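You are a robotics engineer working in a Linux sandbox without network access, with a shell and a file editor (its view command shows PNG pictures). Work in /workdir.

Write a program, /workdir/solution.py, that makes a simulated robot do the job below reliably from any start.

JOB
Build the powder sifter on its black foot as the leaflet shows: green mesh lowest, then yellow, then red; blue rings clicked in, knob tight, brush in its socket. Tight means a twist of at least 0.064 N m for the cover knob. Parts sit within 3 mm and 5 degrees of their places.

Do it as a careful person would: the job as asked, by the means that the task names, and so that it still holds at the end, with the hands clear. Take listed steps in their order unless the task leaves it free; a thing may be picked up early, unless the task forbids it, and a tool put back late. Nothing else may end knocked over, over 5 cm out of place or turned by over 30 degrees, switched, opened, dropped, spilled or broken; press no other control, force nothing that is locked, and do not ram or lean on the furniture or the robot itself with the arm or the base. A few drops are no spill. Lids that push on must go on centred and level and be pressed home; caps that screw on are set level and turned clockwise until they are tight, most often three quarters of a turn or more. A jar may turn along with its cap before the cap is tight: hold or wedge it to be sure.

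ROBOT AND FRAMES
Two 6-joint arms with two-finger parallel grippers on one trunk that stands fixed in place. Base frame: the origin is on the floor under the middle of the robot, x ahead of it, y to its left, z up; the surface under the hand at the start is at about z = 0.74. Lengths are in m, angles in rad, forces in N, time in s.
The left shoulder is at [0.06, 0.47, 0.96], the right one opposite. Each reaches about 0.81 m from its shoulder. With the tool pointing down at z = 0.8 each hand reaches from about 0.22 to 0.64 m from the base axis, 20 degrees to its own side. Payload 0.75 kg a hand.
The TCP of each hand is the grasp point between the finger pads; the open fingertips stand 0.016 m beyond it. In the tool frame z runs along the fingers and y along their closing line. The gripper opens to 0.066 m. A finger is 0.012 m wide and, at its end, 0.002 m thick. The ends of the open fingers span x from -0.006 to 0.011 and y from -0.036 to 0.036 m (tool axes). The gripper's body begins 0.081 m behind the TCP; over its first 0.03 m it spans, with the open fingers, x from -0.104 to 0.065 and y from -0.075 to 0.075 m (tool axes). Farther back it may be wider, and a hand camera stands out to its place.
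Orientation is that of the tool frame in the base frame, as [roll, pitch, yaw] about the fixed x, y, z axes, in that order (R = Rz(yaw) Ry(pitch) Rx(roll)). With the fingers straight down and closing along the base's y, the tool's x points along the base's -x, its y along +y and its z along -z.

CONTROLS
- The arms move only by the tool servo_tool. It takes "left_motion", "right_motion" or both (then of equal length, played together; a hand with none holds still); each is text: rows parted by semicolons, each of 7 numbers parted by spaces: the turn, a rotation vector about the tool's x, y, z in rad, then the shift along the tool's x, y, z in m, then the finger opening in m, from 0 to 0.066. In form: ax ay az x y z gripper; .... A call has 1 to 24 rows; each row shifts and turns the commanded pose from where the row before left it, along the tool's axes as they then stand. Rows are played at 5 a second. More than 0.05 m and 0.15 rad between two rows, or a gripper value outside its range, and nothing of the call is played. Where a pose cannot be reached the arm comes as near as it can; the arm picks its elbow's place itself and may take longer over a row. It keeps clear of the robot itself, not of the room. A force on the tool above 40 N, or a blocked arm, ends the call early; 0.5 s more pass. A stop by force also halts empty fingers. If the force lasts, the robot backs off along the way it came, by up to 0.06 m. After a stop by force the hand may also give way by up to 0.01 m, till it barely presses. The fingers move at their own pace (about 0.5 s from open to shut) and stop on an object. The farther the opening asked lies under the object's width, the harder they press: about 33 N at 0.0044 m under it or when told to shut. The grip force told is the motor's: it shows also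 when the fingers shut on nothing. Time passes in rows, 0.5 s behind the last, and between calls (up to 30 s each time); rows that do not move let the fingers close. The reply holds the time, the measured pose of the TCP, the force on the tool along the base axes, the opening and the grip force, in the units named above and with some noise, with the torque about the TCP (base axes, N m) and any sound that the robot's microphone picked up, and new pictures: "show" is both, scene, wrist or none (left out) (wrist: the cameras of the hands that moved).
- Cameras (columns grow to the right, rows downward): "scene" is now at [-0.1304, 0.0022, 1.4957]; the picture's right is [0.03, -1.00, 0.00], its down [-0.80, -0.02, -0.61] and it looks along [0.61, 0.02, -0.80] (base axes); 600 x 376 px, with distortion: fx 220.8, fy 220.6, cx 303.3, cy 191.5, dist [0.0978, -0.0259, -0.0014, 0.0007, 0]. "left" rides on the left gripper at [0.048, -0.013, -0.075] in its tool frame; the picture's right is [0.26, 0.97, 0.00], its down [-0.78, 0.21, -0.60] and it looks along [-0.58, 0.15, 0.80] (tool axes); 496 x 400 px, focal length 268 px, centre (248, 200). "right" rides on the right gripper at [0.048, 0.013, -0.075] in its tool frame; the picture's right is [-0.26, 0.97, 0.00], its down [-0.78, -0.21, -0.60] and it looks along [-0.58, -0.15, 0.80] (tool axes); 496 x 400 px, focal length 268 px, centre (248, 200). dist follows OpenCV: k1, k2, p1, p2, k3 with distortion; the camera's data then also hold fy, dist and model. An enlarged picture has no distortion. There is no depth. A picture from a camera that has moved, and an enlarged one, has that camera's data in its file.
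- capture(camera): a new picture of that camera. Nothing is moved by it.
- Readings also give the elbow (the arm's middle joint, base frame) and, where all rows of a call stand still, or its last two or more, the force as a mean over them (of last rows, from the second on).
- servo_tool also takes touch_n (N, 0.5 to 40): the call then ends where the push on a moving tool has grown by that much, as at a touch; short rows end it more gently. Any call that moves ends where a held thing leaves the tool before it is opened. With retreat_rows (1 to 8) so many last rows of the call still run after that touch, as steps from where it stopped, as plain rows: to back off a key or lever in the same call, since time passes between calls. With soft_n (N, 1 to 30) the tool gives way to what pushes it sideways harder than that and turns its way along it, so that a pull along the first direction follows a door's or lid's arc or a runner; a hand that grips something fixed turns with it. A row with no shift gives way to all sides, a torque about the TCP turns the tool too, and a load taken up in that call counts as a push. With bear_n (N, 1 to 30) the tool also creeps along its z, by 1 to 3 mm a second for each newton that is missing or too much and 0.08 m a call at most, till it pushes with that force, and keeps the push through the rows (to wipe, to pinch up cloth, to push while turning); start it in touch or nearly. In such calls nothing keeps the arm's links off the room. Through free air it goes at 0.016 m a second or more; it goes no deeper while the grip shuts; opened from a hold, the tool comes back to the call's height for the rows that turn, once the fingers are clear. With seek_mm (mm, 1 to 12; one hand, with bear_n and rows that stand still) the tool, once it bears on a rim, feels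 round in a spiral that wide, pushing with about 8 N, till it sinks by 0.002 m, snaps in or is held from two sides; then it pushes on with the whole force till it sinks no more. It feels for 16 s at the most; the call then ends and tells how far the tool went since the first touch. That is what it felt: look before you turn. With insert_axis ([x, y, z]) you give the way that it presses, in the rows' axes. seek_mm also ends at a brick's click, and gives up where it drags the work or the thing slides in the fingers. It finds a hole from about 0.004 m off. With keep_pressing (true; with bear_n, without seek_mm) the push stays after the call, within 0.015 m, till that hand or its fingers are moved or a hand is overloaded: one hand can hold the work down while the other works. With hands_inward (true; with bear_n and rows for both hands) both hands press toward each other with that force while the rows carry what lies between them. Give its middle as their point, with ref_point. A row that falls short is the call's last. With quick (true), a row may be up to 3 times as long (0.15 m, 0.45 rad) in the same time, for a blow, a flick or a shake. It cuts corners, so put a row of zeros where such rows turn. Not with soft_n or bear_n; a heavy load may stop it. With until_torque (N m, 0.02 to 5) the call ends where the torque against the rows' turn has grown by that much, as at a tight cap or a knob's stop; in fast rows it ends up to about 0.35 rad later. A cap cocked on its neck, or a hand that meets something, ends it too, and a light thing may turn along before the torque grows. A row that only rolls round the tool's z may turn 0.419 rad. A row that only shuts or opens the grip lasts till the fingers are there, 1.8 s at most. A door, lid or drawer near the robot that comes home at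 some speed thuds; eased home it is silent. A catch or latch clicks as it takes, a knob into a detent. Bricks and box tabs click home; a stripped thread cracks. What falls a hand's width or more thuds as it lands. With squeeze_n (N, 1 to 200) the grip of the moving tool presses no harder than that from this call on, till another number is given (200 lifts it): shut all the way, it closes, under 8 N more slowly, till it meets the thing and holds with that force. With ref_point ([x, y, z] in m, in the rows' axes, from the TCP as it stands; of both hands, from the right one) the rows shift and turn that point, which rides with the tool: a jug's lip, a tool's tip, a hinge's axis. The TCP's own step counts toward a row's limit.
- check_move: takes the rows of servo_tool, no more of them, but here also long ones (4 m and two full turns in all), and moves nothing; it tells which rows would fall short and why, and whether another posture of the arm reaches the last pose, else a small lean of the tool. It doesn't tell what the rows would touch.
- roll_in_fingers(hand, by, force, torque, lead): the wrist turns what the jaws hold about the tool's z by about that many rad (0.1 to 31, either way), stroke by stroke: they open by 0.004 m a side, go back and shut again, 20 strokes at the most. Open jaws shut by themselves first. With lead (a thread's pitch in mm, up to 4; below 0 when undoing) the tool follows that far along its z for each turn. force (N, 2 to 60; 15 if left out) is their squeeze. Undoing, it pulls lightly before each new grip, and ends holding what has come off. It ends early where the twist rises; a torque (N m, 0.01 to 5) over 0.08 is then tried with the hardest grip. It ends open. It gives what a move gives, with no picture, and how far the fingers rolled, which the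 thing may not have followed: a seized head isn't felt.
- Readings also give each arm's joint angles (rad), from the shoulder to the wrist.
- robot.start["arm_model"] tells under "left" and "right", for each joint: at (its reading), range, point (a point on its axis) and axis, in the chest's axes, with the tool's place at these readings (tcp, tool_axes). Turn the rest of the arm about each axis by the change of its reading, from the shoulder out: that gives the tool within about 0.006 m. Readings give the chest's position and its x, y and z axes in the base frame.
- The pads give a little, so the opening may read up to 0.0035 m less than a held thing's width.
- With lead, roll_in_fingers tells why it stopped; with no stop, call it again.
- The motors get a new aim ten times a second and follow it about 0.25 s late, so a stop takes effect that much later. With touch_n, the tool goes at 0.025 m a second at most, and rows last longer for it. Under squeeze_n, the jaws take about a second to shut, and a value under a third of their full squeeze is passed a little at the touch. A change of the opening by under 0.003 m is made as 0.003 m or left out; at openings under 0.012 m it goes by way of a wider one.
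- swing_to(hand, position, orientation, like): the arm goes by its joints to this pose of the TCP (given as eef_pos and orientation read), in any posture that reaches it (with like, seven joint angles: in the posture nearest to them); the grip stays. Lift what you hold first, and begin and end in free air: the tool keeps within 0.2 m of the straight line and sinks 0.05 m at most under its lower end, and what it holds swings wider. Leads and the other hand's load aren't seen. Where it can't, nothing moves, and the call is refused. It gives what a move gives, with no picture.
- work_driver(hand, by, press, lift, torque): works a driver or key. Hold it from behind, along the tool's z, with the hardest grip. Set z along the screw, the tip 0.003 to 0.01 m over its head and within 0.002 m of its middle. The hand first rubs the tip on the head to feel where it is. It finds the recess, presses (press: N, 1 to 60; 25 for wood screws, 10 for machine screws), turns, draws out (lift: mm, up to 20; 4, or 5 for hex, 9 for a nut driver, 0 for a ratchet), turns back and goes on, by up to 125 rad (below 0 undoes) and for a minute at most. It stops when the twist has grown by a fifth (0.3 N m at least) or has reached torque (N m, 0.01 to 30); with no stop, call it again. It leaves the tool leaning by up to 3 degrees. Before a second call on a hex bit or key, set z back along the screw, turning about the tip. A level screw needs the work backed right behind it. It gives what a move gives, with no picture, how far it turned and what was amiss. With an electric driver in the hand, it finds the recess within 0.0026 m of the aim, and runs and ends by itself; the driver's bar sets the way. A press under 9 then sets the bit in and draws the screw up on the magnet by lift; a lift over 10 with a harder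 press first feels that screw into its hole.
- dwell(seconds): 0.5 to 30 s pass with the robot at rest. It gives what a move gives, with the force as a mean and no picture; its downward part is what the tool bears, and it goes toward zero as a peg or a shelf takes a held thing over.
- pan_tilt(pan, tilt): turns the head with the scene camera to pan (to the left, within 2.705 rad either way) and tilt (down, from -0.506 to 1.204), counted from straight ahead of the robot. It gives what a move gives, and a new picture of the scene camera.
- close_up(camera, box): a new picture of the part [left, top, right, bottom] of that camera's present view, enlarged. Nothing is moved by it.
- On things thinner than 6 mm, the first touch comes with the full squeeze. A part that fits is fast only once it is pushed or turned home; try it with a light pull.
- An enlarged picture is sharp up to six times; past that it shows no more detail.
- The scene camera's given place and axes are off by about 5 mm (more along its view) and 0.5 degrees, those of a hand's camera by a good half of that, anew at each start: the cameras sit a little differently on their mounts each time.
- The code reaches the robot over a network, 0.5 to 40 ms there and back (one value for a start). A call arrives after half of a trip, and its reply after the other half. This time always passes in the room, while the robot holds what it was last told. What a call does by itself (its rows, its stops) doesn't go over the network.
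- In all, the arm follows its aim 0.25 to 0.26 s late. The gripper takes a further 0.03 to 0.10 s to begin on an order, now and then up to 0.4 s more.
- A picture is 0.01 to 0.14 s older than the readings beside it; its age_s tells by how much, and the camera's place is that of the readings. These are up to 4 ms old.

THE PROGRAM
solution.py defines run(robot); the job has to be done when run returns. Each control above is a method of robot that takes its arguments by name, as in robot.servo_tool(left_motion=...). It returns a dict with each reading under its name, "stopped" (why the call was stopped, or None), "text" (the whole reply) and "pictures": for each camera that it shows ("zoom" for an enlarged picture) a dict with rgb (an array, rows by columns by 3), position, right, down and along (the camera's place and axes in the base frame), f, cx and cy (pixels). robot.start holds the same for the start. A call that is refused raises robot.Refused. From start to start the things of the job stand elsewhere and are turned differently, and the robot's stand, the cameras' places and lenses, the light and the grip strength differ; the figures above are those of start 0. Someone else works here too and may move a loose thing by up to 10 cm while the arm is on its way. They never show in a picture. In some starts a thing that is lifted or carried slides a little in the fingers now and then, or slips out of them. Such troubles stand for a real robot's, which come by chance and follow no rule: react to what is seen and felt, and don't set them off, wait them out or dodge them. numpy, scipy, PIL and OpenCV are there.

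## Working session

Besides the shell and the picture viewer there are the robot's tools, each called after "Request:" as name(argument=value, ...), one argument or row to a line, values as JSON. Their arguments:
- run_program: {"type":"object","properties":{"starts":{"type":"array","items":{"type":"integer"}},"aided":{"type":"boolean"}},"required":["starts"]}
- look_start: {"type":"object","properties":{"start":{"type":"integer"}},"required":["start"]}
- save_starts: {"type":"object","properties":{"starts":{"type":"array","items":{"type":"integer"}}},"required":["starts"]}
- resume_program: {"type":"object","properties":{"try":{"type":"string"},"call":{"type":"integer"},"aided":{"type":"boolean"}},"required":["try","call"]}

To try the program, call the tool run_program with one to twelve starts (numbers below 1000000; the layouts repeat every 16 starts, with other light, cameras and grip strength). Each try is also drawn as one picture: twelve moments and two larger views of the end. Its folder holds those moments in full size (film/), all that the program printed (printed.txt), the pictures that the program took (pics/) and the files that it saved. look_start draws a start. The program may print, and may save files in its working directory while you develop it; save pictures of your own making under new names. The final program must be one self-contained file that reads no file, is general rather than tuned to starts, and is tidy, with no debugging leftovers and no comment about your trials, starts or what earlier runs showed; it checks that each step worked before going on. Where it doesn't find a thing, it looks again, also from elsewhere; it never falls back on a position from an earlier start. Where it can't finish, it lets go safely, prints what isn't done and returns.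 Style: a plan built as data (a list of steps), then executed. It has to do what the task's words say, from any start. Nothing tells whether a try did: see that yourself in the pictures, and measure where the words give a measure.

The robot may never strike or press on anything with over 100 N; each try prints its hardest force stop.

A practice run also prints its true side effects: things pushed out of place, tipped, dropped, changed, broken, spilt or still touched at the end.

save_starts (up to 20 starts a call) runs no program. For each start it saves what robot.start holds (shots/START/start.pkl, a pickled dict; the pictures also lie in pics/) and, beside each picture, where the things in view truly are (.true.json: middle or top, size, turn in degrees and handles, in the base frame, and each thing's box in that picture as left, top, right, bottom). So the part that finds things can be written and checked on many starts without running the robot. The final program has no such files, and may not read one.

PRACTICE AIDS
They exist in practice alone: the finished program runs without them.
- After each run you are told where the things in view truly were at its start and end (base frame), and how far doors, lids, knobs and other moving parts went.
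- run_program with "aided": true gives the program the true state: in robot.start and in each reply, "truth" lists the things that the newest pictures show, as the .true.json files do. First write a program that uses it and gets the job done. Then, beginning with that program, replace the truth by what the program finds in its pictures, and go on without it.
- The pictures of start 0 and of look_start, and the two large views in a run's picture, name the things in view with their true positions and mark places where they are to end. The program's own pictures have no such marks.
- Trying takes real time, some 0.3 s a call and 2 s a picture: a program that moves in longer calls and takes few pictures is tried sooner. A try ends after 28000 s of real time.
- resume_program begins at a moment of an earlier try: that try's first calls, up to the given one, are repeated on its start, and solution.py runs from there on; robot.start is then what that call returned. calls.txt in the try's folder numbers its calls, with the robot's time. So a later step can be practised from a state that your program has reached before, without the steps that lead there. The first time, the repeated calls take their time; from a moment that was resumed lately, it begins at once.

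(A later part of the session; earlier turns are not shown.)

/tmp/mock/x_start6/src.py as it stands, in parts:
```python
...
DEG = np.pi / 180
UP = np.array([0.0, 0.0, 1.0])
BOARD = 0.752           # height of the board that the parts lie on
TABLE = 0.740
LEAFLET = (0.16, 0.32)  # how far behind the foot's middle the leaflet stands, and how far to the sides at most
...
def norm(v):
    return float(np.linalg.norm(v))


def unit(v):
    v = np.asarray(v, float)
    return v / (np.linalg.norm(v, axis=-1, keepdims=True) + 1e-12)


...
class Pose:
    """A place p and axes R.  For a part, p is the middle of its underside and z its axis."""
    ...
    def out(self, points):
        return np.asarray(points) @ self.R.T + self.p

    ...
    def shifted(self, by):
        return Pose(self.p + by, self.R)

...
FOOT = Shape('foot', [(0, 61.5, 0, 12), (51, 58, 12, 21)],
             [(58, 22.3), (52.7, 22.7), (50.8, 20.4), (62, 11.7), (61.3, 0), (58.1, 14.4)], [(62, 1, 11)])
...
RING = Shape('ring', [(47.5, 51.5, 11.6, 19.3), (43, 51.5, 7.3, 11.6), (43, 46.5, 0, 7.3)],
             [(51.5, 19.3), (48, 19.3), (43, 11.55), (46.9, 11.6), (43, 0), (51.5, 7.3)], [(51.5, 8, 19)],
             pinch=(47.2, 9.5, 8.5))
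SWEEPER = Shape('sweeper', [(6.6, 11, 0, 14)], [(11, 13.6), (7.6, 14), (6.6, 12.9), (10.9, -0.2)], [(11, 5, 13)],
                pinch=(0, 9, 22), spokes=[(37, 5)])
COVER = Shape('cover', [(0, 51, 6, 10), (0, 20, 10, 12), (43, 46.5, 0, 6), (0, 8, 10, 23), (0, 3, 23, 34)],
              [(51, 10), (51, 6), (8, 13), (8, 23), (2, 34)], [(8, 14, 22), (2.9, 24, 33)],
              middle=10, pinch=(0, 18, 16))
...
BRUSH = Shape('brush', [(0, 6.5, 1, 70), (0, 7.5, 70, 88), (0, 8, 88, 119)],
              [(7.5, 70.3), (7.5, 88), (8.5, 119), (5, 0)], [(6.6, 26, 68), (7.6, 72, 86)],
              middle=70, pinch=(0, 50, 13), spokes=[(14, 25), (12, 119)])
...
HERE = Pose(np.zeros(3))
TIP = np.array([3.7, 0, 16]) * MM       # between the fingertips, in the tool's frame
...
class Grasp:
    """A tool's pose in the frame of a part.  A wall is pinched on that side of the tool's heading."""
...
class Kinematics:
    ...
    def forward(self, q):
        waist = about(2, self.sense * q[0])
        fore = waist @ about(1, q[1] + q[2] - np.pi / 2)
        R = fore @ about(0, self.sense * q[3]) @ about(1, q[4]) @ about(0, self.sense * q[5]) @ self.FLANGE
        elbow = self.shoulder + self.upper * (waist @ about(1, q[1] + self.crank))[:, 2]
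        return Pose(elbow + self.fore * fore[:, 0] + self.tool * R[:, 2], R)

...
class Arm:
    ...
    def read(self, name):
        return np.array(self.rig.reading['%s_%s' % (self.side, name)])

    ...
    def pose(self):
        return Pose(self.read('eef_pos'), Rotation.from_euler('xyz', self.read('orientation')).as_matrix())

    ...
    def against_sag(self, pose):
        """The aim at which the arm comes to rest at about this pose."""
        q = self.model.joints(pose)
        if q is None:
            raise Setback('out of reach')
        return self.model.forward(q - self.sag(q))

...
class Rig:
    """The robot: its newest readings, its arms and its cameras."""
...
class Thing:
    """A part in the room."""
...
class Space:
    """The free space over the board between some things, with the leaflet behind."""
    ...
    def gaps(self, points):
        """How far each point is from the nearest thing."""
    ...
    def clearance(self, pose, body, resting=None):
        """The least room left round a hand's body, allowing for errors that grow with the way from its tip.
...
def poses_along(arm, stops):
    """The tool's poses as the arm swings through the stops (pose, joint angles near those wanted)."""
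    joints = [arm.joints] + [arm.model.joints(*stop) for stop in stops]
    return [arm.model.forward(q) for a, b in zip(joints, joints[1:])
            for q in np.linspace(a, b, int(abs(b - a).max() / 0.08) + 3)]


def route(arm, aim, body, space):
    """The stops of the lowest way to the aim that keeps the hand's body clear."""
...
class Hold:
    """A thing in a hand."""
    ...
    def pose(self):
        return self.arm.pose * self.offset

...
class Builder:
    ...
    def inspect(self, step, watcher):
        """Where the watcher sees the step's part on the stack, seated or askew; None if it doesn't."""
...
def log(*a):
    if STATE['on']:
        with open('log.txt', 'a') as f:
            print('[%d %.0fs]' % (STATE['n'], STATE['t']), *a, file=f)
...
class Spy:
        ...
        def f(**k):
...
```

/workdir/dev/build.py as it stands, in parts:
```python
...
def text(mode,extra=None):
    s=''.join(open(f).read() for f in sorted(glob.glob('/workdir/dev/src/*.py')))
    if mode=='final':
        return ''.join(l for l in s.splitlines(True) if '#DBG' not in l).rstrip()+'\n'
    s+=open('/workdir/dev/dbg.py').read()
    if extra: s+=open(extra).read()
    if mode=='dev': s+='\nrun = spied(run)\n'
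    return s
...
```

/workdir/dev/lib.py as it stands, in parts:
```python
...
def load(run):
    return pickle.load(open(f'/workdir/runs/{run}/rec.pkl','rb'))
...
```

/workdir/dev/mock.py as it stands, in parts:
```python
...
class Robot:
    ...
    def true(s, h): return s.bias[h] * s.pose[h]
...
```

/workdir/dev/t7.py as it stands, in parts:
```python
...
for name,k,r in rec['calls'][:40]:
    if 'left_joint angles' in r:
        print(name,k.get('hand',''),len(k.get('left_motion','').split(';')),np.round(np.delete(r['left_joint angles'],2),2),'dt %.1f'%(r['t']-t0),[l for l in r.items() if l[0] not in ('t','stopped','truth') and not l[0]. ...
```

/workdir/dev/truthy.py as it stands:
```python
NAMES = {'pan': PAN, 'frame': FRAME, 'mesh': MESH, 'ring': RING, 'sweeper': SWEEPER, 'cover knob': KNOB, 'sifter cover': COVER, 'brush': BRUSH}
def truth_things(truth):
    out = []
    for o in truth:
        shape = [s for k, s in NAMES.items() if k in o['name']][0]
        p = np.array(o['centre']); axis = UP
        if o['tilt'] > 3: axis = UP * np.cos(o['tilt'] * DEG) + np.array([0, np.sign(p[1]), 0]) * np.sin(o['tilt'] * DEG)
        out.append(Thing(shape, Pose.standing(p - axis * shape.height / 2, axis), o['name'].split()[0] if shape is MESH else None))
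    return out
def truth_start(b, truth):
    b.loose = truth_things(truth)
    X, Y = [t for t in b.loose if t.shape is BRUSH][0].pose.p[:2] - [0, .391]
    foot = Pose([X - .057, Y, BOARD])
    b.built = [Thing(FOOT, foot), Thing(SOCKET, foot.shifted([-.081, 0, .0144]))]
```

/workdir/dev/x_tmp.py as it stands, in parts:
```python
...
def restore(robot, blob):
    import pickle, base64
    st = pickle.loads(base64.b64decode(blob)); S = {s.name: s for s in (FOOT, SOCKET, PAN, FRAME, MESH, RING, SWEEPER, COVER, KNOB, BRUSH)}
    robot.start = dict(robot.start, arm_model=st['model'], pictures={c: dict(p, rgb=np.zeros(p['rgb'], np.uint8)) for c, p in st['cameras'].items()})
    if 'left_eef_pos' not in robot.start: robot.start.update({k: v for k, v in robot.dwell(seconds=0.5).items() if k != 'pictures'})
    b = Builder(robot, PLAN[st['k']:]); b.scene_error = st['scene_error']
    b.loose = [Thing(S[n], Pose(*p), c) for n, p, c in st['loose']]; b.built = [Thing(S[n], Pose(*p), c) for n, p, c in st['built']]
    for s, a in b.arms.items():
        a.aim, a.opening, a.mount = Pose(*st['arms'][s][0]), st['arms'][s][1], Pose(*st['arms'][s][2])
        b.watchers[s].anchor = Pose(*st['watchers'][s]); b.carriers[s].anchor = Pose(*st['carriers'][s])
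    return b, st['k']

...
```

```bash
cd /workdir/runs/031_start914; grep -v -e 'fit#' -e ' option ' -e grain log.txt | sed -n 205,250p | cut -c1-220; grep -c TIGHT ../031_*/log.txt; grep -h TIGHT ../031_*/log.txt | head -40
```

```text
[526 631s] STEP ring
[526 631s] choice 1.2974499582511287
[526 631s] plan right lean 36 [ 0.5935 -0.4219  0.7482] True
[532 641s]    miss [-0.6701 -5.9427 -3.2905] q [ 0.333  0.773  1.389 -0.616  1.218  2.086]
[534 644s]    miss [-0.5462  0.4336  0.283 ] q [ 0.326  0.792  1.375 -0.628  1.236  2.08 ]
[537 646s]    at grasp [-1.0658 -1.284   0.5423] [0.2 1.2 4.5]
[538 648s]    width 0.0073
[546 655s]    gap [ -6.6155  -4.0068 -43.7834] tilt [-1.863   0.6939] [-13.3 -10.9  -2.7] w 7.1
[548 659s]    gap [  0.9782  -1.9757 -21.181 ] tilt [-0.4523 -0.3803] [-6.8 -6.3 -0.6] w 7.1
[550 662s]    gap [ -1.067    0.5153 -12.749 ] tilt [-0.0872 -0.1565] [1.8 1.5 3.5] w 7.1
[552 666s]    gap [ 1.1645  0.6525 -7.7198] tilt [0.0497 0.2369] [-8.9 -7.  -1.3] w 7.1
[554 669s]    gap [ -0.5434  -1.1443 -14.6732] tilt [-0.3441 -0.0168] [1.8 1.5 4.2] w 7.1
[556 673s]    gap [-0.0599  1.5269 -9.7245] tilt [-0.3365  0.2185] [-2.5 -2.3  1.1] w 7.1
[558 676s]    gap [ -1.4752  -0.2669 -11.2644] tilt [-0.5422  0.3073] [-1.8 -1.3  3.4] w 7.1
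[560 680s]    gap [  1.768   -2.3281 -12.4837] tilt [-0.5279  0.1094] [2.  2.1 4.1] w 7.1
[562 683s]    gap [  0.3399   0.9979 -11.4309] tilt [-0.5412  0.1006] [-0.6 -0.2  3.5] w 7.1
[564 685s]    gap [-0.6713  0.3581 -2.1697] tilt [-0.4198  0.1347] [-2.3 -0.5  1.9] w 7.1
[567 688s]    presser miss [ -4.4151 -12.0678 -17.8957]
[569 691s]    presser miss [ -2.1303   2.2322 -13.7425]
[571 695s]    presser miss [ 0.2619 -1.0875 -7.3878]
[573 698s]    press 4 ('right', array([563.7, -55.8, 932.2]), array([-4. , -3.8,  4.5])) ('left', array([499.6,  28.3, 938.5]), array([ 4.9, -3.2,  7. ]))
[574 699s]    press 7 ('right', array([562.9, -56. , 932.1]), array([-5.6, -4.1,  7.1])) ('left', array([499.3,  28.3, 938.1]), array([ 3.5, -3.7,  9.2]))
[575 700s]    TEXT servo_tool ['heard: snap']
[575 700s]    press 9 ('right', array([562.3, -55.7, 931.8]), array([ 3. ,  2.6, 10. ])) ('left', array([499. ,  29. , 937.1]), array([ 0.9, -2.1,  8.3]))
[583 710s] SEATED ring [-0.0306  0.4398 -0.6154] [-0.1101  0.1505] least 0.35 0.7238831497377515
[583 710s] STEP sweeper
[594 715s] choice 1.519931903013974
[594 715s] plan left lean 41 [0.668  0.4362 0.7523] True
[597 721s] choice 2.329688420744093
[597 721s] plan left lean 46 [0.6678 0.4378 0.7419] True
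[602 727s]    miss [-2.4703 -3.0339 -2.825 ] q [-0.099  0.922  1.138  0.648  0.775 -0.784]
[604 730s]    miss [-1.6805 -1.2985 -1.9521] q [-0.096  0.929  1.124  0.632  0.792 -0.773]
[607 733s]    at grasp [-0.1067  1.5748 -1.3407] [-0.1  0.5  2.7]
[608 735s]    width 0.0195
[610 738s]    TEXT swing_to ['stopped (left hand): the force on the tool passed its limit at 40 N (the readings are from after the stop); the commanded pose is now the measured one']
[610 738s] SETBACK the left arm was stopped on its way
[620 747s]    twofold [-1.0532  2.7815 -0.6644] [-1.3142  0.1243]
[620 747s]    gap [  6.5273  -0.7716 -55.8171] tilt [-3.7981  7.8203] [-9.6  9.2 -1.1] w 19.5
[624 751s]    twofold [ 0.1056  3.0937 -1.6826] [-1.4724  0.6266]
[624 751s]    gap [ -3.9972  -0.8586 -30.7131] tilt [ 0.6055 -0.3668] [-0.8  0.7  3.1] w 19.5
[628 755s]    twofold [-0.4557  2.8208 -1.7642] [-1.0966  0.196 ]
[628 755s]    gap [  1.202   -1.4787 -20.8134] tilt [-0.1493  0.2683] [-7.5  8.5 -0.8] w 19.5
[632 759s]    twofold [-1.1578  3.2628 -1.45  ] [ 0.6424 -0.5366]
[632 759s]    gap [ -0.1838   1.2816 -24.3838] tilt [-2.3583  1.1475] [-3.   4.8  0. ] w 19.5
[636 761s]    twofold [-0.9149  2.5248 -1.7275] [0.3392 0.1898]
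[636 761s]    gap [  0.6402   0.9333 -14.3175] tilt [-1.7799  0.3167] [ 1.  -0.8  2.9] w 19.5
../031_start912/log.txt:6
../031_start913/log.txt:0
../031_start914/log.txt:0
../031_start915/log.txt:0
../031_start916/log.txt:0
../031_start917/log.txt:2
../031_start918/log.txt:4
../031_start919/log.txt:0
../031_start920/log.txt:0
../031_start921/log.txt:0
../031_start922/log.txt:0
../031_start923/log.txt:4
[192 138s]    TIGHT route right clear 7 wanted 16
[192 138s]    TIGHT route right clear 7 wanted 16
[210 159s]    TIGHT route right clear 10 wanted 22
[210 159s]    TIGHT route right clear 10 wanted 22
[1411 1181s]    TIGHT route left clear 19 wanted 25
[1411 1181s]    TIGHT route left clear 19 wanted 25
[610 595s]    TIGHT route right clear 13 wanted 19
[610 595s]    TIGHT route right clear 13 wanted 19
[685 655s]    TIGHT route left clear 20 wanted 22
[685 655s]    TIGHT route left clear 20 wanted 22
[1291 1254s]    TIGHT route left clear 8 wanted 25
[1292 1256s]    TIGHT route left clear 8 wanted 25
[576 603s]    TIGHT route right clear 14 wanted 25
[576 603s]    TIGHT route right clear 14 wanted 25
[592 624s]    TIGHT route right clear 5 wanted 8
[592 624s]    TIGHT route right clear 5 wanted 8
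```

```bash
cd /workdir/dev; cat build.py; grep -n 'def record_arm' -A14 *.py | head -40; sed -n 605,614p ../runs/031_start914/calls.txt | cut -c1-400; sed -n 1,140p src/g_place.py
```

```text
"""build.py final | dev [experiment.py] | lib"""
import sys,glob
def text(mode,extra=None):
    s=''.join(open(f).read() for f in sorted(glob.glob('/workdir/dev/src/*.py')))
    if mode=='final':
        return ''.join(l for l in s.splitlines(True) if '#DBG' not in l).rstrip()+'\n'
    s+=open('/workdir/dev/dbg.py').read()
    if extra: s+=open(extra).read()
    if mode=='dev': s+='\nrun = spied(run)\n'
    return s
if __name__=='__main__':
    open('/workdir/solution.py','w').write(text(*sys.argv[1:]))
dbg.py:22:def record_arm(arm, kind):
dbg.py-23-    if not STATE['on']: return
dbg.py-24-    REC['arm'].append(dict(side=arm.side, kind=kind, call=STATE['n'], aim=pp(arm.aim), qa=arm.model.joints(arm.aim, arm.joints), q=arm.joints, pose=pp(arm.pose), force=arm.read('wrist_force'), torque=arm.read('ft_torque'), width=arm.width, stopped=arm.rig.reading['stopped']))
dbg.py-25-class Spy:
dbg.py-26-    def __init__(s, robot):
dbg.py-27-        s._r = robot; s.start = robot.start; s.Refused = robot.Refused; STATE['on'] = True
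dbg.py-28-    def __getattr__(s, name):
dbg.py-29-        def f(**k):
dbg.py-30-            STATE['n'] += 1
dbg.py-31-            try: r = getattr(s._r, name)(**k)
dbg.py-32-            except s.Refused as e:
dbg.py-33-                log('REFUSED', name, e); raise
dbg.py-34-            STATE['t'] = r.get('t', STATE['t'])
dbg.py-35-            extra = [l for l in r['text'].split('\n') if l and not l.startswith(('t:', 'left_', 'right_', 'chest', 'head pan', 'stops so far')) and 'joints allow' not in l]
dbg.py-36-            if extra and name not in ('capture', 'close_up'): log('   TEXT', name, extra)
605 733.4 s servo_tool
606 734.9 s servo_tool
607 736.3 s servo_tool
608 737.8 s swing_to
609 739.5 s servo_tool
610 741.0 s swing_to
611 743.1 s swing_to
612 744.2 s servo_tool
613 744.2 s close_up
614 744.7 s close_up


# ----------------------------------------------------------------- placing

class Hold:
    """A thing in a hand."""

    def __init__(self, arm, thing, grasp):
        self.arm, self.thing = arm, thing
        self.lean, self.side = grasp.lean, grasp.side
        tool = Grasp(thing.shape, 0, grasp.lean, grasp.side).tool
        self.shape = thing.shape.in_fingers(tool, max(arm.width, thing.shape.thickness - MM))
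        self.nominal = self.offset = tool.inverse()      # the part in the tool's frame: as meant, and as seen

    @property
    def pose(self):
        return self.arm.pose * self.offset

    @property
    def firm(self):
        return self.arm.width > 0.5 * MM

    def check(self):
        if not self.firm:
            raise Setback('the %s has slipped out' % self.shape.name)

    def body(self):
        rings = [around(self.offset, radius, top, top) for radius, top in self.shape.bulk]
        return np.vstack([hand_points(self.arm.width), around(self.offset, self.shape.radius), *rings])

    def measure(self, view, tool):
        """Finds a small part between the fingers in the view of their own camera; returns the fit's score."""
        shape, view = self.thing.shape, view.within(tool * self.nominal)
        found = fit(shape, HERE, view, np.array([3, 0.7, 3]) * MM, np.array([1.5, 6]) * DEG)
        if found.score < 0.42:
            slid = find(shape, HERE, view, 0.015, np.array([3, 12]) * DEG)
            found = slid if slid.score > found.score + 0.04 else found
        if found.score < 0.3:
            raise Setback('the %s is not seen in the fingers' % shape.name)
        self.offset = self.nominal * found.pose
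        return found.score


def as_hiders(things, but=None):
    return [(thing.shape, thing.pose) for thing in things if thing is not but]


def crossing(sights):
    """The share, as a matrix, that the second of two cameras has in a finding; each is unsure along its sight."""
    first, second = (np.eye(3) - 0.96 * np.outer(sight, sight) for sight in unit(sights))
    return np.linalg.solve(first + second, second)


class Eye:
    """A hand's camera, whose pictures an anchor ties to marks: parts of the stack that they show."""

    def __init__(self, arm):
        self.arm = arm
        self.anchor = HERE                      # from that hand's readings to the room
        self.blind_spots = []                   # places from which it has looked in vain in this step

    @property
    def place(self):
        return (self.anchor * self.arm.pose * self.arm.mount).p

    def look(self, margin, *things):
        points = [around(thing.pose, thing.shape.radius + margin, -margin, thing.shape.height + margin)
                  for thing in things]
        return self.arm.rig.look(self.arm.side, np.vstack(points), self.anchor)

    def tie(self, view, mark, reach, tilt, stack):
        """Moves the anchor so that the mark is in its place; returns the view, moved with it."""
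        tilt = 0.1 * DEG if mark.shape.small else tilt
        found = find(mark.shape, mark.pose, view, reach, tilt, as_hiders(stack, mark))
        if found.score < 0.32:
            self.blind_spots.append(self.place)
            raise Setback('the %s is not seen in its place' % mark.shape.name)
        sight = unit(mark.middle - view.pose.p) * mark.shape.small       # the distance of a small mark is unsure
        place = found.pose.p - sight * (sight @ (found.pose.p - mark.pose.p))
        error = Pose.standing(place, found.pose.axis) * mark.pose.inverse()
        self.anchor = error.inverse() * self.anchor
        return view.within(error)

    def settle_on(self, marks, stack, reach=0.035):
        """Ties the anchor to the first mark, roughly and then finely, and then to the others."""
        ties = [(marks[0], reach, 4 * DEG), (marks[0], 0.006, DEG)] + [(mark, 0.014, 0) for mark in marks[1:]]
        for mark, reach, tilt in ties:
            self.tie(self.look(reach, mark), mark, reach, tilt, stack)


class Placing:
    """A held part on its way to its seat, seen by the other hand's camera and, if small, by its own too."""

    def __init__(self, step, base, marks, stack, hold, watcher, own):
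        self.step, self.base, self.marks, self.stack = step, base, marks, stack
        self.hold, self.arm, self.watcher, self.own = hold, hold.arm, watcher, own
        self.seen = None

    @property
    def seat(self):
        return self.base.pose.raised(self.step.seat)

    @property
    def held(self):
        return Thing(self.hold.shape, self.own.anchor * self.hold.pose)

    @property
    def height(self):
        return self.seen.p[2] - self.seat.p[2]

    def see(self):
        """Finds the held part anew; returns the way from it to its seat."""
        self.hold.check()
        ranges = ((0.006, 2 * DEG), (0.03, 6 * DEG))[self.seen is None:]
        ways = [self.see_twofold] * self.hold.shape.small + [self.see_from_aside]
        for way, (reach, tilt) in product(ways, ranges):
            try:
                self.seen = way(reach, tilt)
            except Setback as setback:
                log('   no sight', way.__name__, setback)  #DBG
                continue
            log('   gap', (self.seat.p - self.seen.p) * 1e3, 'tilt', self.seen.axis[:2] / DEG, self.arm.read('wrist_force'), 'w %.1f' % (self.arm.width * 1e3))  #DBG
            return self.seat.p - self.seen.p
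        self.watcher.blind_spots.append(self.watcher.place)
        raise Setback('the %s is not seen in the fingers' % self.step.name)

    def aside(self, reach, tilt):
        held = self.held
        return find(held.shape, held.pose, self.watcher.look(reach + 2 * MM, held), reach, tilt, as_hiders(self.stack))

    def see_from_aside(self, reach, tilt):
        """Finds the part with the watching camera alone, and corrects the holding hand's place by it."""
        found = self.aside(reach, tilt)
        if found.score < 0.3:
            raise Setback('the %s is not seen' % self.step.name)
        tool = found.pose * self.hold.offset.inverse()
        self.own.anchor = self.own.anchor.shifted(tool.p - (self.own.anchor * self.arm.pose).p)
        self.hold.offset = (self.own.anchor * self.arm.pose).inverse() * found.pose
        return found.pose
```

```bash
cd /workdir/dev; cat > t55.py <<'EOF'
import sys, pickle, json
sys.path.insert(0,'/workdir/dev')
import build as _b
exec(compile(_b.text('lib'),'src','exec'))
exec(open('/workdir/dev/truthy.py').read())
R=pickle.load(open('/workdir/runs/031_start914/rec.pkl','rb'))
for a in R['arm']:
    if 606<=a['call']<=613: print(a['side'],a['kind'],a['call'],a['q'],a['pose'][0] if isinstance(a['pose'],tuple) else a['pose'],a['force'],a['stopped'])
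print([ (t['name'],t.get('middle',t.get('top')),t['size']) for t in json.load(open('/workdir/shots/2/pics/000_scene.true.json'))['things']])
print(BOARD,TABLE,LEAFLET)
EOF
python t55.py; grep -n -i -e brush -e sweeper ../runs/031_start914/printed.txt | head; sed -n 1,22p dbg.py
```

```text
left servo 607 [-0.091  0.944  1.176  0.679  0.742 -0.826] [0.6697 0.441  0.7644] [-0.1  0.5  2.7] None
left servo 608 [-0.091  0.944  1.182  0.689  0.731 -0.834] [0.6704 0.4406 0.7642] [7.3 1.8 3.8] None
left servo 609 [-0.089  0.888  1.201  0.637  0.782 -0.775] [0.6628 0.4401 0.7855] [10.5  1.4 -7.3] None
left swing 610 [ 0.197  0.548  1.569  0.468  0.464 -0.51 ] [0.6155 0.3173 0.8679] [-1.5  4.9 -1.6] stopped (left hand): the force on the tool passed its limit at 40 N (the readings are from after the stop); the commanded pose is now the measured one
left servo 611 [ 0.105  0.518  1.477  0.4    0.588 -0.424] [0.6351 0.3665 0.9052] [ 1.2  0.2 -5.7] None
left swing 612 [ 0.796  0.243  1.728 -0.007  0.377  0.01 ] [0.4443 0.0782 0.9806] [ 7.5 -8.2 -0.9] None
right swing 613 [ 0.426  0.63   0.82   0.59   1.447 -1.203] [ 0.531  -0.1352  1.0434] [-14.7  -6.5  -5.7] None
[('sifter pan', None, [0.1, 0.1, 0.036]), ('sifter frame', None, [0.1, 0.1, 0.037]), ('green fine mesh', None, [0.093, 0.093, 0.022]), ('lump sweeper', None, [0.054, 0.063, 0.014]), ('sifter frame', None, [0.1, 0.1, 0.037]), ('yellow medium mesh', None, [0.093, 0.093, 0.022]), ('lump sweeper', None, [0.054, 0.063, 0.014]), ('sifter frame', None, [0.1, 0.1, 0.037]), ('red coarse mesh', None, [0.093, 0.093, 0.022]), ('lump sweeper', None, [0.054, 0.063, 0.014]), ('sifter cover', None, [0.102, 0.102, 0.034]), ('sieve brush', None, [0.023, 0.023, 0.119]), ('blue clamp ring', None, [0.103, 0.103, 0.019]), ('blue clamp ring', None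, [0.103, 0.103, 0.019]), ('blue clamp ring', None, [0.103, 0.103, 0.019]), ('cover knob', None, [0.026, 0.026, 0.018])]
0.752 0.74 (0.16, 0.32)

import pickle, time
np.set_printoptions(precision=4, suppress=True, linewidth=220)
REC = dict(views=[], fits=[], arm=[], calls=[])
STATE = dict(n=0, t=0, on=False, truth={})
def log(*a):
    if STATE['on']:
        with open('log.txt', 'a') as f:
            print('[%d %.0fs]' % (STATE['n'], STATE['t']), *a, file=f)
def pp(p): return (p.p.copy(), p.R.copy())
def record_view(rig, camera, view):
    if not STATE['on']: return
    view.id = len(REC['views'])
    cv2.imwrite('v%03d.png' % view.id, view.rgb[..., ::-1])
    REC['views'].append(dict(camera=camera, call=STATE['n'], pose=pp(view.pose), f=view.f, centre=view.centre, dist=view.dist,
        arms={s: (pp(a.pose), a.joints, a.width) for s, a in rig.arms.items()}, truth=rig.reading.get('truth')))
    if view.blinds: REC['views'][-1]['tool'] = pp(view.blinds[0][1])
def record_fit(shape, guess, view, shift, tilt, hiders, r):
    if not STATE['on']: return
    REC['fits'].append(dict(shape=shape.name, guess=pp(guess), view=getattr(view, 'id', -1), shift=shift, tilt=tilt, hiders=[(s.name, pp(p)) for s, p in hiders], pose=pp(r.pose), score=r.score))
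    log('   fit#%d v%d %s' % (len(REC['fits']) - 1, getattr(view, 'id', -1), shape.name), 'p', np.round(r.pose.p, 4), 'd', np.round((r.pose.p - guess.p) * 1e3, 1), 'ax', np.round(r.pose.axis[:2] / DEG, 1), 'sc %.2f n %d' % (r.score, r.count))
def record_arm(arm, kind):
```

```bash
cd /workdir/dev; python - <<'EOF'
import json
for t in json.load(open('/workdir/shots/2/pics/000_scene.true.json'))['things']:
    print({k:v for k,v in t.items() if k not in('box','handles')})
import pickle
R=pickle.load(open('/workdir/runs/031_start914/rec.pkl','rb'))
print([(i,v['camera'],v['call']) for i,v in enumerate(R['views']) if 583<=v['call']<=622])
EOF
```

```text
{'name': 'sifter pan', 'centre': [0.6, 0.125, 0.77], 'size': [0.1, 0.1, 0.036], 'yaw': -90.0, 'tilt': 0, 'foot_top_z': [0.752, 0.788]}
{'name': 'sifter frame', 'centre': [0.334, 0.093, 0.77], 'size': [0.1, 0.1, 0.037], 'yaw': 35.0, 'tilt': 0, 'foot_top_z': [0.752, 0.789]}
{'name': 'green fine mesh', 'centre': [0.341, -0.091, 0.763], 'size': [0.093, 0.093, 0.022], 'yaw': -59.0, 'tilt': 0, 'foot_top_z': [0.752, 0.774]}
{'name': 'lump sweeper', 'centre': [0.666, 0.438, 0.757], 'size': [0.054, 0.063, 0.014], 'yaw': -151.0, 'tilt': 24, 'foot_top_z': [0.74, 0.775]}
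{'name': 'sifter frame', 'centre': [0.38, 0.253, 0.77], 'size': [0.1, 0.1, 0.037], 'yaw': -90.0, 'tilt': 0, 'foot_top_z': [0.752, 0.789]}
{'name': 'yellow medium mesh', 'centre': [0.369, -0.45, 0.763], 'size': [0.093, 0.093, 0.022], 'yaw': 85.0, 'tilt': 0, 'foot_top_z': [0.752, 0.774]}
{'name': 'lump sweeper', 'centre': [0.483, 0.44, 0.759], 'size': [0.054, 0.063, 0.014], 'yaw': 110.0, 'tilt': 0, 'foot_top_z': [0.752, 0.766]}
{'name': 'sifter frame', 'centre': [0.346, 0.448, 0.766], 'size': [0.1, 0.1, 0.037], 'yaw': -98.0, 'tilt': 11, 'foot_top_z': [0.736, 0.797]}
{'name': 'red coarse mesh', 'centre': [0.348, -0.234, 0.763], 'size': [0.093, 0.093, 0.022], 'yaw': 136.0, 'tilt': 0, 'foot_top_z': [0.752, 0.774]}
{'name': 'lump sweeper', 'centre': [0.489, -0.184, 0.759], 'size': [0.054, 0.063, 0.014], 'yaw': 81.0, 'tilt': 0, 'foot_top_z': [0.752, 0.766]}
{'name': 'sifter cover', 'centre': [0.495, 0.269, 0.769], 'size': [0.102, 0.102, 0.034], 'yaw': 179.0, 'tilt': 0, 'foot_top_z': [0.752, 0.786]}
{'name': 'sieve brush', 'centre': [0.6, 0.381, 0.811], 'size': [0.023, 0.023, 0.119], 'yaw': -90.0, 'tilt': 0, 'foot_top_z': [0.752, 0.871]}
{'name': 'blue clamp ring', 'centre': [0.6, -0.145, 0.762], 'size': [0.103, 0.103, 0.019], 'yaw': -90.0, 'tilt': 0, 'foot_top_z': [0.752, 0.771]}
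{'name': 'blue clamp ring', 'centre': [0.6, -0.273, 0.762], 'size': [0.103, 0.103, 0.019], 'yaw': -90.0, 'tilt': 0, 'foot_top_z': [0.752, 0.771]}
{'name': 'blue clamp ring', 'centre': [0.591, -0.416, 0.762], 'size': [0.103, 0.103, 0.019], 'yaw': 163.0, 'tilt': 0, 'foot_top_z': [0.752, 0.771]}
{'name': 'cover knob', 'centre': [0.474, -0.375, 0.761], 'size': [0.026, 0.026, 0.018], 'yaw': 31.0, 'tilt': 0, 'foot_top_z': [0.752, 0.77]}
[(229, 'left', 583), (230, 'scene', 587), (231, 'scene', 588), (232, 'scene', 589), (233, 'scene', 590), (234, 'scene', 591), (235, 'scene', 592), (236, 'scene', 593), (237, 'scene', 594), (238, 'scene', 594), (239, 'left', 597), (240, 'left', 599), (241, 'left', 602), (242, 'left', 604), (243, 'left', 606), (244, 'right', 615), (245, 'right', 616), (246, 'left', 619), (247, 'right', 620)]
```

View /workdir/runs/031_start914/v238.png

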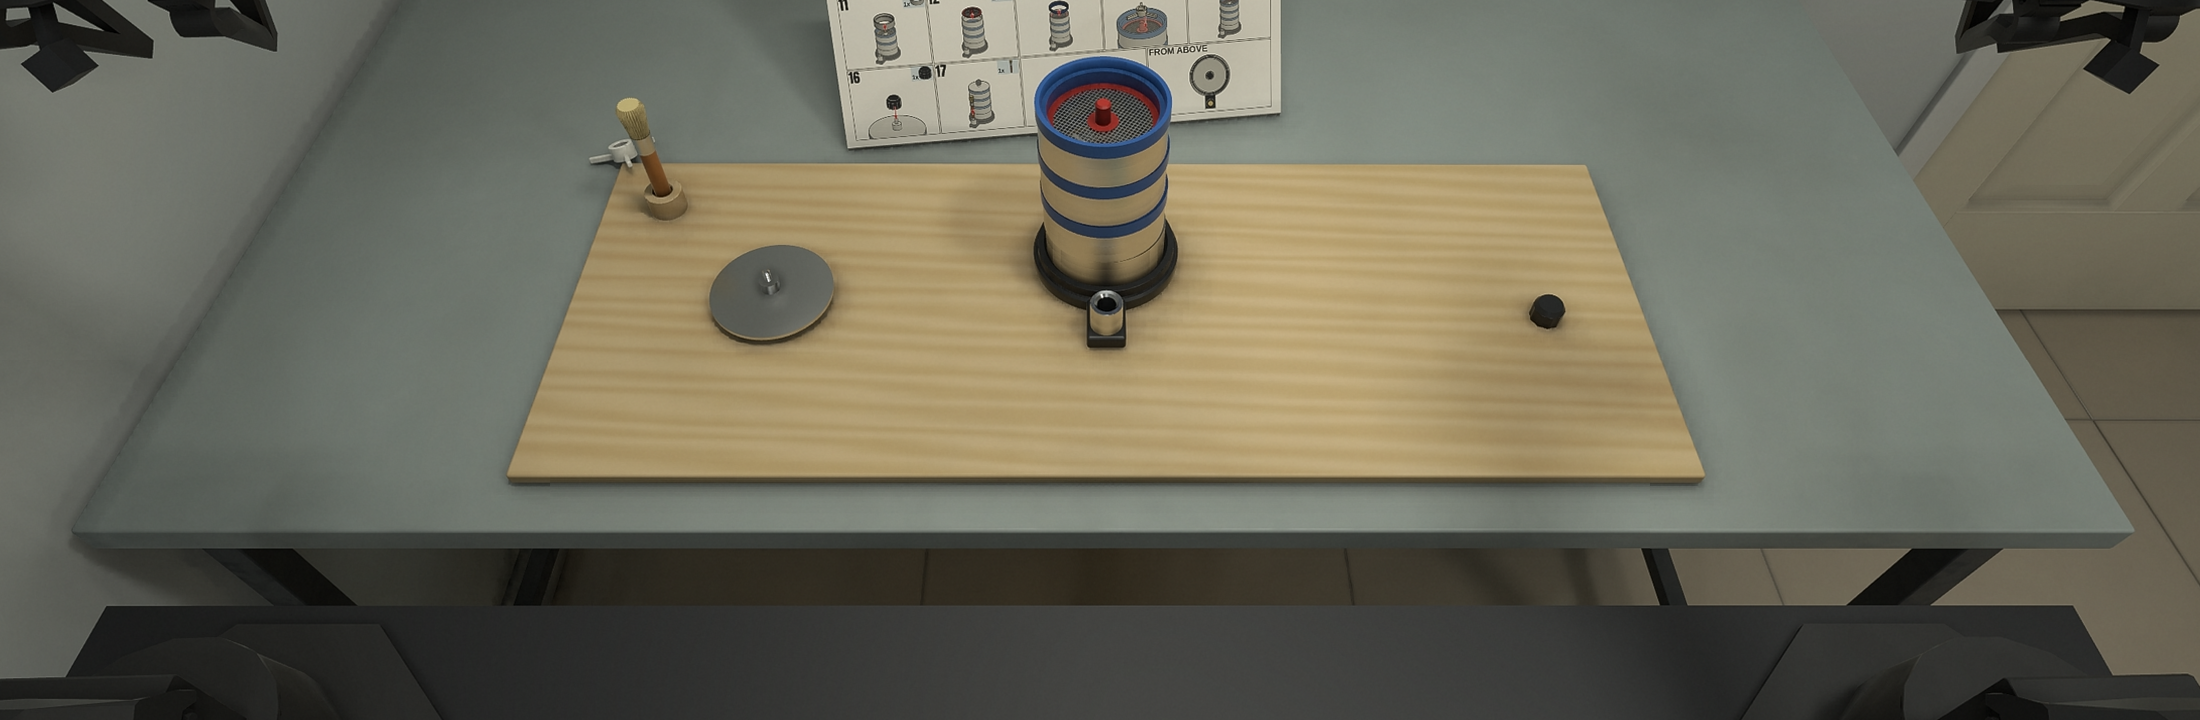

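View /workdir/runs/031_start914/film.png

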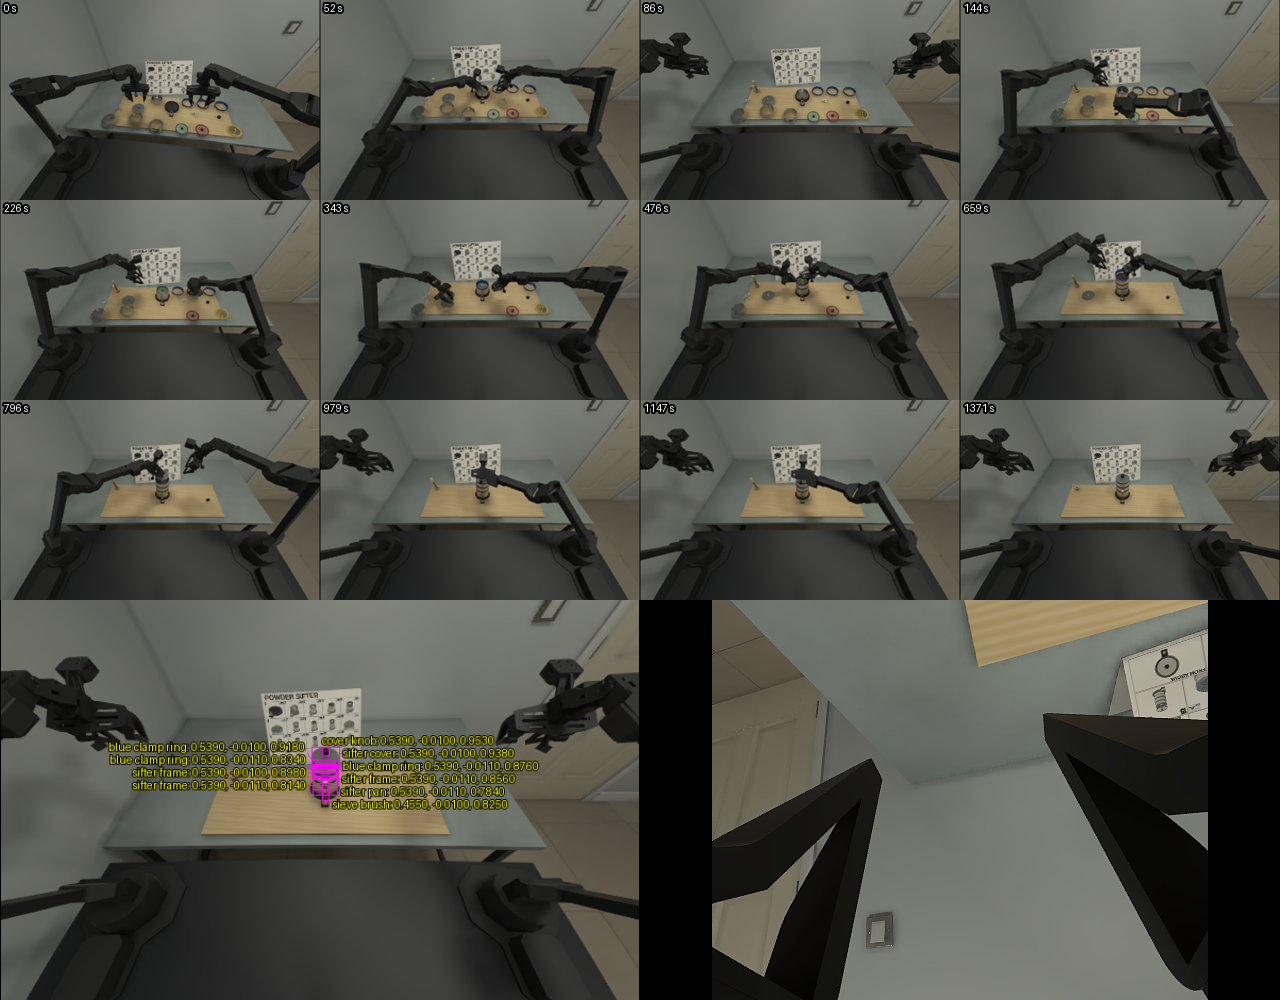

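```bash
cd /workdir/dev; cat > t55.py <<'EOF'
import sys, pickle, json, time
sys.path.insert(0,'/workdir/dev')
import build as _b
exec(compile(_b.text('lib'),'src','exec'))
exec(open('/workdir/dev/truthy.py').read())
S0=pickle.load(open('/workdir/shots/2/start.pkl','rb'))
class Rb: start=S0
rig=Rig(Rb()); arm=rig.arms['left']
q=np.array([-0.089,0.888,1.201,0.637,0.782,-0.775])
def put(q):
    p=arm.model.forward(q)
    rig.reading.update({'left_eef_pos':p.p,'left_orientation':Rotation.from_matrix(p.R).as_euler('xyz'),'left_joint angles':np.insert(q,2,0),'left_width':0.0195})
put(q)
foot=Thing(FOOT,Pose([.539,-.01,BOARD]))
things=[foot,Thing(RING,Pose([.539,-.01,.908])),Thing(BRUSH,Pose([.6,.381,.752])),Thing(COVER,Pose([.495,.269,.752]))]
space=Space(things,[foot])
hold=Hold(arm,Thing(SWEEPER,HERE),Grasp(SWEEPER,0,46*DEG,0))
body=hold.body()
qe=np.array([0.796,0.243,1.728,-0.007,0.377,0.01]); aim=arm.against_sag(arm.model.forward(qe))
print('ends',space.clearance(arm.pose,body),space.clearance(aim,body))
t=time.time(); stops=route(arm,aim,body,space); print(time.time()-t,[s[0].p for s in stops])
print('coarse',np.round([space.clearance(p,body)*1e3 for p in poses_along(arm,stops)]))
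joints=[arm.joints]+[arm.model.joints(*s) for s in stops]
for a,b in zip(joints,joints[1:]):
    print('fine',np.round([space.clearance(arm.model.forward(x),body)*1e3 for x in np.linspace(a,b,45)]))
    for x in np.linspace(a,b,12):
        p=arm.model.forward(x); pts=p.out(body); g=space.gaps(pts)-0.05*np.linalg.norm(body-TIP,axis=1); i=g.argmin()
        print(p.p, '%.0f'%(g[i]*1e3), body[i]*1e3)
R=pickle.load(open('/workdir/runs/031_start914/rec.pkl','rb'))
print([(f['view'],f['pose'][0],round(f['score'],2)) for f in R['fits'] if f['shape']=='brush' and f['view'] in (8,9,238)][-6:])
EOF
python t55.py
```

```text
ends 2.6247585251129753e-05 0.05445921164048664
0.04624462127685547 [array([0.663 , 0.4399, 0.88  ]), array([0.447 , 0.0755, 0.9918])]
coarse [ 0. 19. 32. 35. 34. 34. 19. 15.  7. 11. 16. 34. 55. 78. 86. 63. 47. 46. 54.]
fine [ 0.  2.  4.  6.  8.  9. 11. 12. 14. 15. 17. 19. 21. 22. 23. 24. 26. 27. 29. 30. 32. 32. 32. 33. 34. 34. 35. 35. 35. 35. 35. 35. 35. 35. 35. 35. 35. 35. 35. 35. 35. 34. 34. 34. 34.]
[0.663  0.4399 0.7861] 7 [ 11.6667 -75.     -81.    ]
[0.6637 0.4397 0.7947] 8 [ 11.6667 -75.     -81.    ]
[0.6643 0.4395 0.8033] 14 [ 11.6667 -75.     -81.    ]
[0.6647 0.4394 0.8119] 21 [ 35. -75. -81.]
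[0.665  0.4393 0.8205] 26 [ 35. -75. -81.]
[0.6651 0.4392 0.829 ] 32 [ 23.09 -41.34 -54.  ]
[0.6651 0.4392 0.8376] 34 [ 23.09 -41.34 -54.  ]
[0.665  0.4393 0.8461] 35 [ 20.8672 -32.0429   3.9811]
[0.6647 0.4394 0.8546] 35 [ 20.8672 -32.0429   3.9811]
[0.6643 0.4395 0.8631] 35 [ 20.8672 -32.0429   3.9811]
[0.6637 0.4397 0.8716] 35 [ 20.8672 -32.0429   3.9811]
[0.663  0.4399 0.88  ] 34 [ 20.8672 -32.0429   3.9811]
fine [34. 28. 23. 20. 16. 14. 15. 15. 16. 16.  6. 10.  7.  8.  9.  7. 11. 16. 22. 27. 33. 38. 44. 51. 57. 64. 70. 77. 84. 92. 90. 82. 75. 68. 62. 57. 52. 48. 45. 44. 45. 47. 48. 51. 54.]
[0.663  0.4399 0.88  ] 34 [ 20.8672 -32.0429   3.9811]
[0.657  0.4015 0.888 ] 16 [ 30.2749 -18.5     -5.7609]
[0.6481 0.3637 0.8966] 16 [33.7184  0.     -9.3267]
[0.6366 0.3266 0.9058] 7 [-104.    0.  -84.]
[0.6223 0.2904 0.9154] 11 [-104.   25.  -84.]
[0.6052 0.2551 0.9255] 33 [-104.   25.  -84.]
[0.5855 0.2211 0.9361] 57 [-104.   25.  -84.]
[0.5631 0.1883 0.9469] 84 [-104.   25.  -84.]
[0.5379 0.1572 0.958 ] 75 [ -4.8351 -32.0429  30.5966]
[0.5102 0.1278 0.9692] 52 [-14.2429 -18.5     40.3386]
[0.4798 0.1005 0.9805] 45 [-14.2429 -18.5     40.3386]
[0.447  0.0755 0.9918] 54 [-17.6863   0.      43.9044]
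[(8, array([0.5987, 0.3853, 0.7562]), 0.78), (8, array([0.6046, 0.3884, 0.751 ]), 0.74), (8, array([0.5707, 0.3688, 0.752 ]), 0.38), (238, array([0.597 , 0.3765, 0.7548]), 0.78), (238, array([0.5792, 0.3669, 0.7536]), 0.41), (238, array([0.6195, 0.388 , 0.7518]), 0.36)]
```

```bash
cd /workdir/dev; cp -r src src_r31; cat > x_route.py <<'EOF'

_old_route = route
def new_route(arm, aim, body, space, slope, step):
    def over(pose, q, height):
        inward = unit((arm.model.shoulder - pose.p) * [1, 1, 0])
        highs = [pose.shifted(UP * (height - pose.p[2]) + pull * inward) for pull in np.arange(0, 0.12, 0.02)]
        return [(high, q) for high in highs if pose.p[2] < height - 0.02 and arm.model.joints(high, q) is not None][:1]
    end = arm.model.joints(aim)
    detours = [[]]
    for height in (0.88, 0.94, 1.0, 1.07):
        first, last = over(arm.pose, arm.joints, height), over(aim, end, height)
        detours += [first, last, first + last]
    ends = [(pose.p, space.clearance(pose, body) - 0.004) for pose in (arm.pose, aim)]
    def shortfall(pose):
        return min([0.025] + [room + slope * norm(pose.p - p) for p, room in ends]) - space.clearance(pose, body)
    options = []
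    for detour in sorted(detours, key=len):
        stops = detour + [(aim, end)]
        options.append((max(map(shortfall, fine(arm, stops, step))), stops))
        if options[-1][0] <= 0:
            break
    return min(options, key=lambda option: option[0])
def fine(arm, stops, step):
    joints = [arm.joints] + [arm.model.joints(*stop) for stop in stops]
    return [arm.model.forward(q) for a, b in zip(joints, joints[1:]) for q in np.linspace(a, b, int(abs(b - a).max() / step) + 3)]
def route(arm, aim, body, space):
    import inspect
    old = _old_route(arm, aim, body, space)
    who = [f.function for f in inspect.stack()[1:4]]
    if who[0] == 'swing':
        def mid(stops):
            c = [space.clearance(p, body) for p in fine(arm, stops, 0.02) if norm(p.p - arm.pose.p) > 0.04 and norm(p.p - aim.p) > 0.04]
            return min(c + [0.099]) * 1e3
        s = 'ROUTE %s/%s ends %.0f %.0f len %.0f old %s mid %.0f' % (who[1], who[2], space.clearance(arm.pose, body) * 1e3, space.clearance(aim, body) * 1e3, norm(aim.p - arm.pose.p) * 1e3, ['%.2f' % x[0].p[2] for x in old[:-1]], mid(old))
        for slope in (0.15, 0.3):
            short, new = new_route(arm, aim, body, space, slope, 0.04)
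            same = len(new) == len(old) and all(norm(a[0].p - b[0].p) < 1e-6 for a, b in zip(new, old))
            s += ' | same' if same else ' | CH%.2f %s mid %.0f short %.0f' % (slope, ['%.2f' % x[0].p[2] for x in new[:-1]], mid(new), short * 1e3)
        log(s)
    return old
EOF
time ((for s in 0 1 2 3 4 5 6 7; do python mock.py $s 3 0.0 /workdir/dev/x_route.py; done) > /tmp/m1.txt 2>&1 & (for s in 8 9 10 11 12 13 14 15; do python mock.py $s 3 0.0 /workdir/dev/x_route.py; done) > /tmp/m2.txt 2>&1; wait); cat /tmp/m1.txt /tmp/m2.txt | grep -v 'is built'; cat /tmp/mock/x_start{0..15}/log.txt | grep -c ROUTE; cat /tmp/mock/x_start{0..15}/log.txt | grep ROUTE | grep -c CH0.15;  cat /tmp/mock/x_start{0..15}/log.txt | grep ROUTE | grep -c CH0.30; cat /tmp/mock/x_start{0..15}/log.txt | grep ROUTE | grep CH0.15 | awk '{print $4}' | sort | uniq -c;  cat /tmp/mock/x_start{0..15}/log.txt | grep ROUTE | grep CH0.30 | awk '{print $4}' | sort | uniq -c
```

```text
start 0 seed 3 sim 1102 s real 42 s stack 16 setbacks 0 bad rows 0
start 1 seed 3 sim 1011 s real 28 s stack 16 setbacks 0 bad rows 0
start 2 seed 3 sim 1036 s real 29 s stack 16 setbacks 0 bad rows 0
start 3 seed 3 sim 1030 s real 32 s stack 16 setbacks 0 bad rows 0
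start 4 seed 3 sim 1045 s real 25 s stack 16 setbacks 0 bad rows 0
start 5 seed 3 sim 1149 s real 37 s stack 16 setbacks 0 bad rows 0
start 6 seed 3 sim 1018 s real 27 s stack 16 setbacks 0 bad rows 0
start 7 seed 3 sim 1033 s real 24 s stack 16 setbacks 0 bad rows 0
start 8 seed 3 sim 1113 s real 26 s stack 16 setbacks 0 bad rows 0
start 9 seed 3 sim 1067 s real 32 s stack 16 setbacks 0 bad rows 0
start 10 seed 3 sim 1033 s real 34 s stack 16 setbacks 0 bad rows 0
start 11 seed 3 sim 1151 s real 36 s stack 16 setbacks 0 bad rows 0
start 12 seed 3 sim 1043 s real 28 s stack 16 setbacks 0 bad rows 0
start 13 seed 3 sim 1043 s real 26 s stack 16 setbacks 0 bad rows 0
start 14 seed 3 sim 1072 s real 28 s stack 16 setbacks 0 bad rows 0
start 15 seed 3 sim 1055 s real 25 s stack 16 setbacks 0 bad rows 0
1888
32
37
      1 park/travel
      7 pick/fetch
      2 travel/fetch
     17 travel/place
      5 travel/put_aside
      3 park/travel
      7 pick/fetch
      3 travel/fetch
     18 travel/place
      1 travel/post
      5 travel/put_aside
real	4m10.145s
user	6m58.935s
sys	0m8.008s
```

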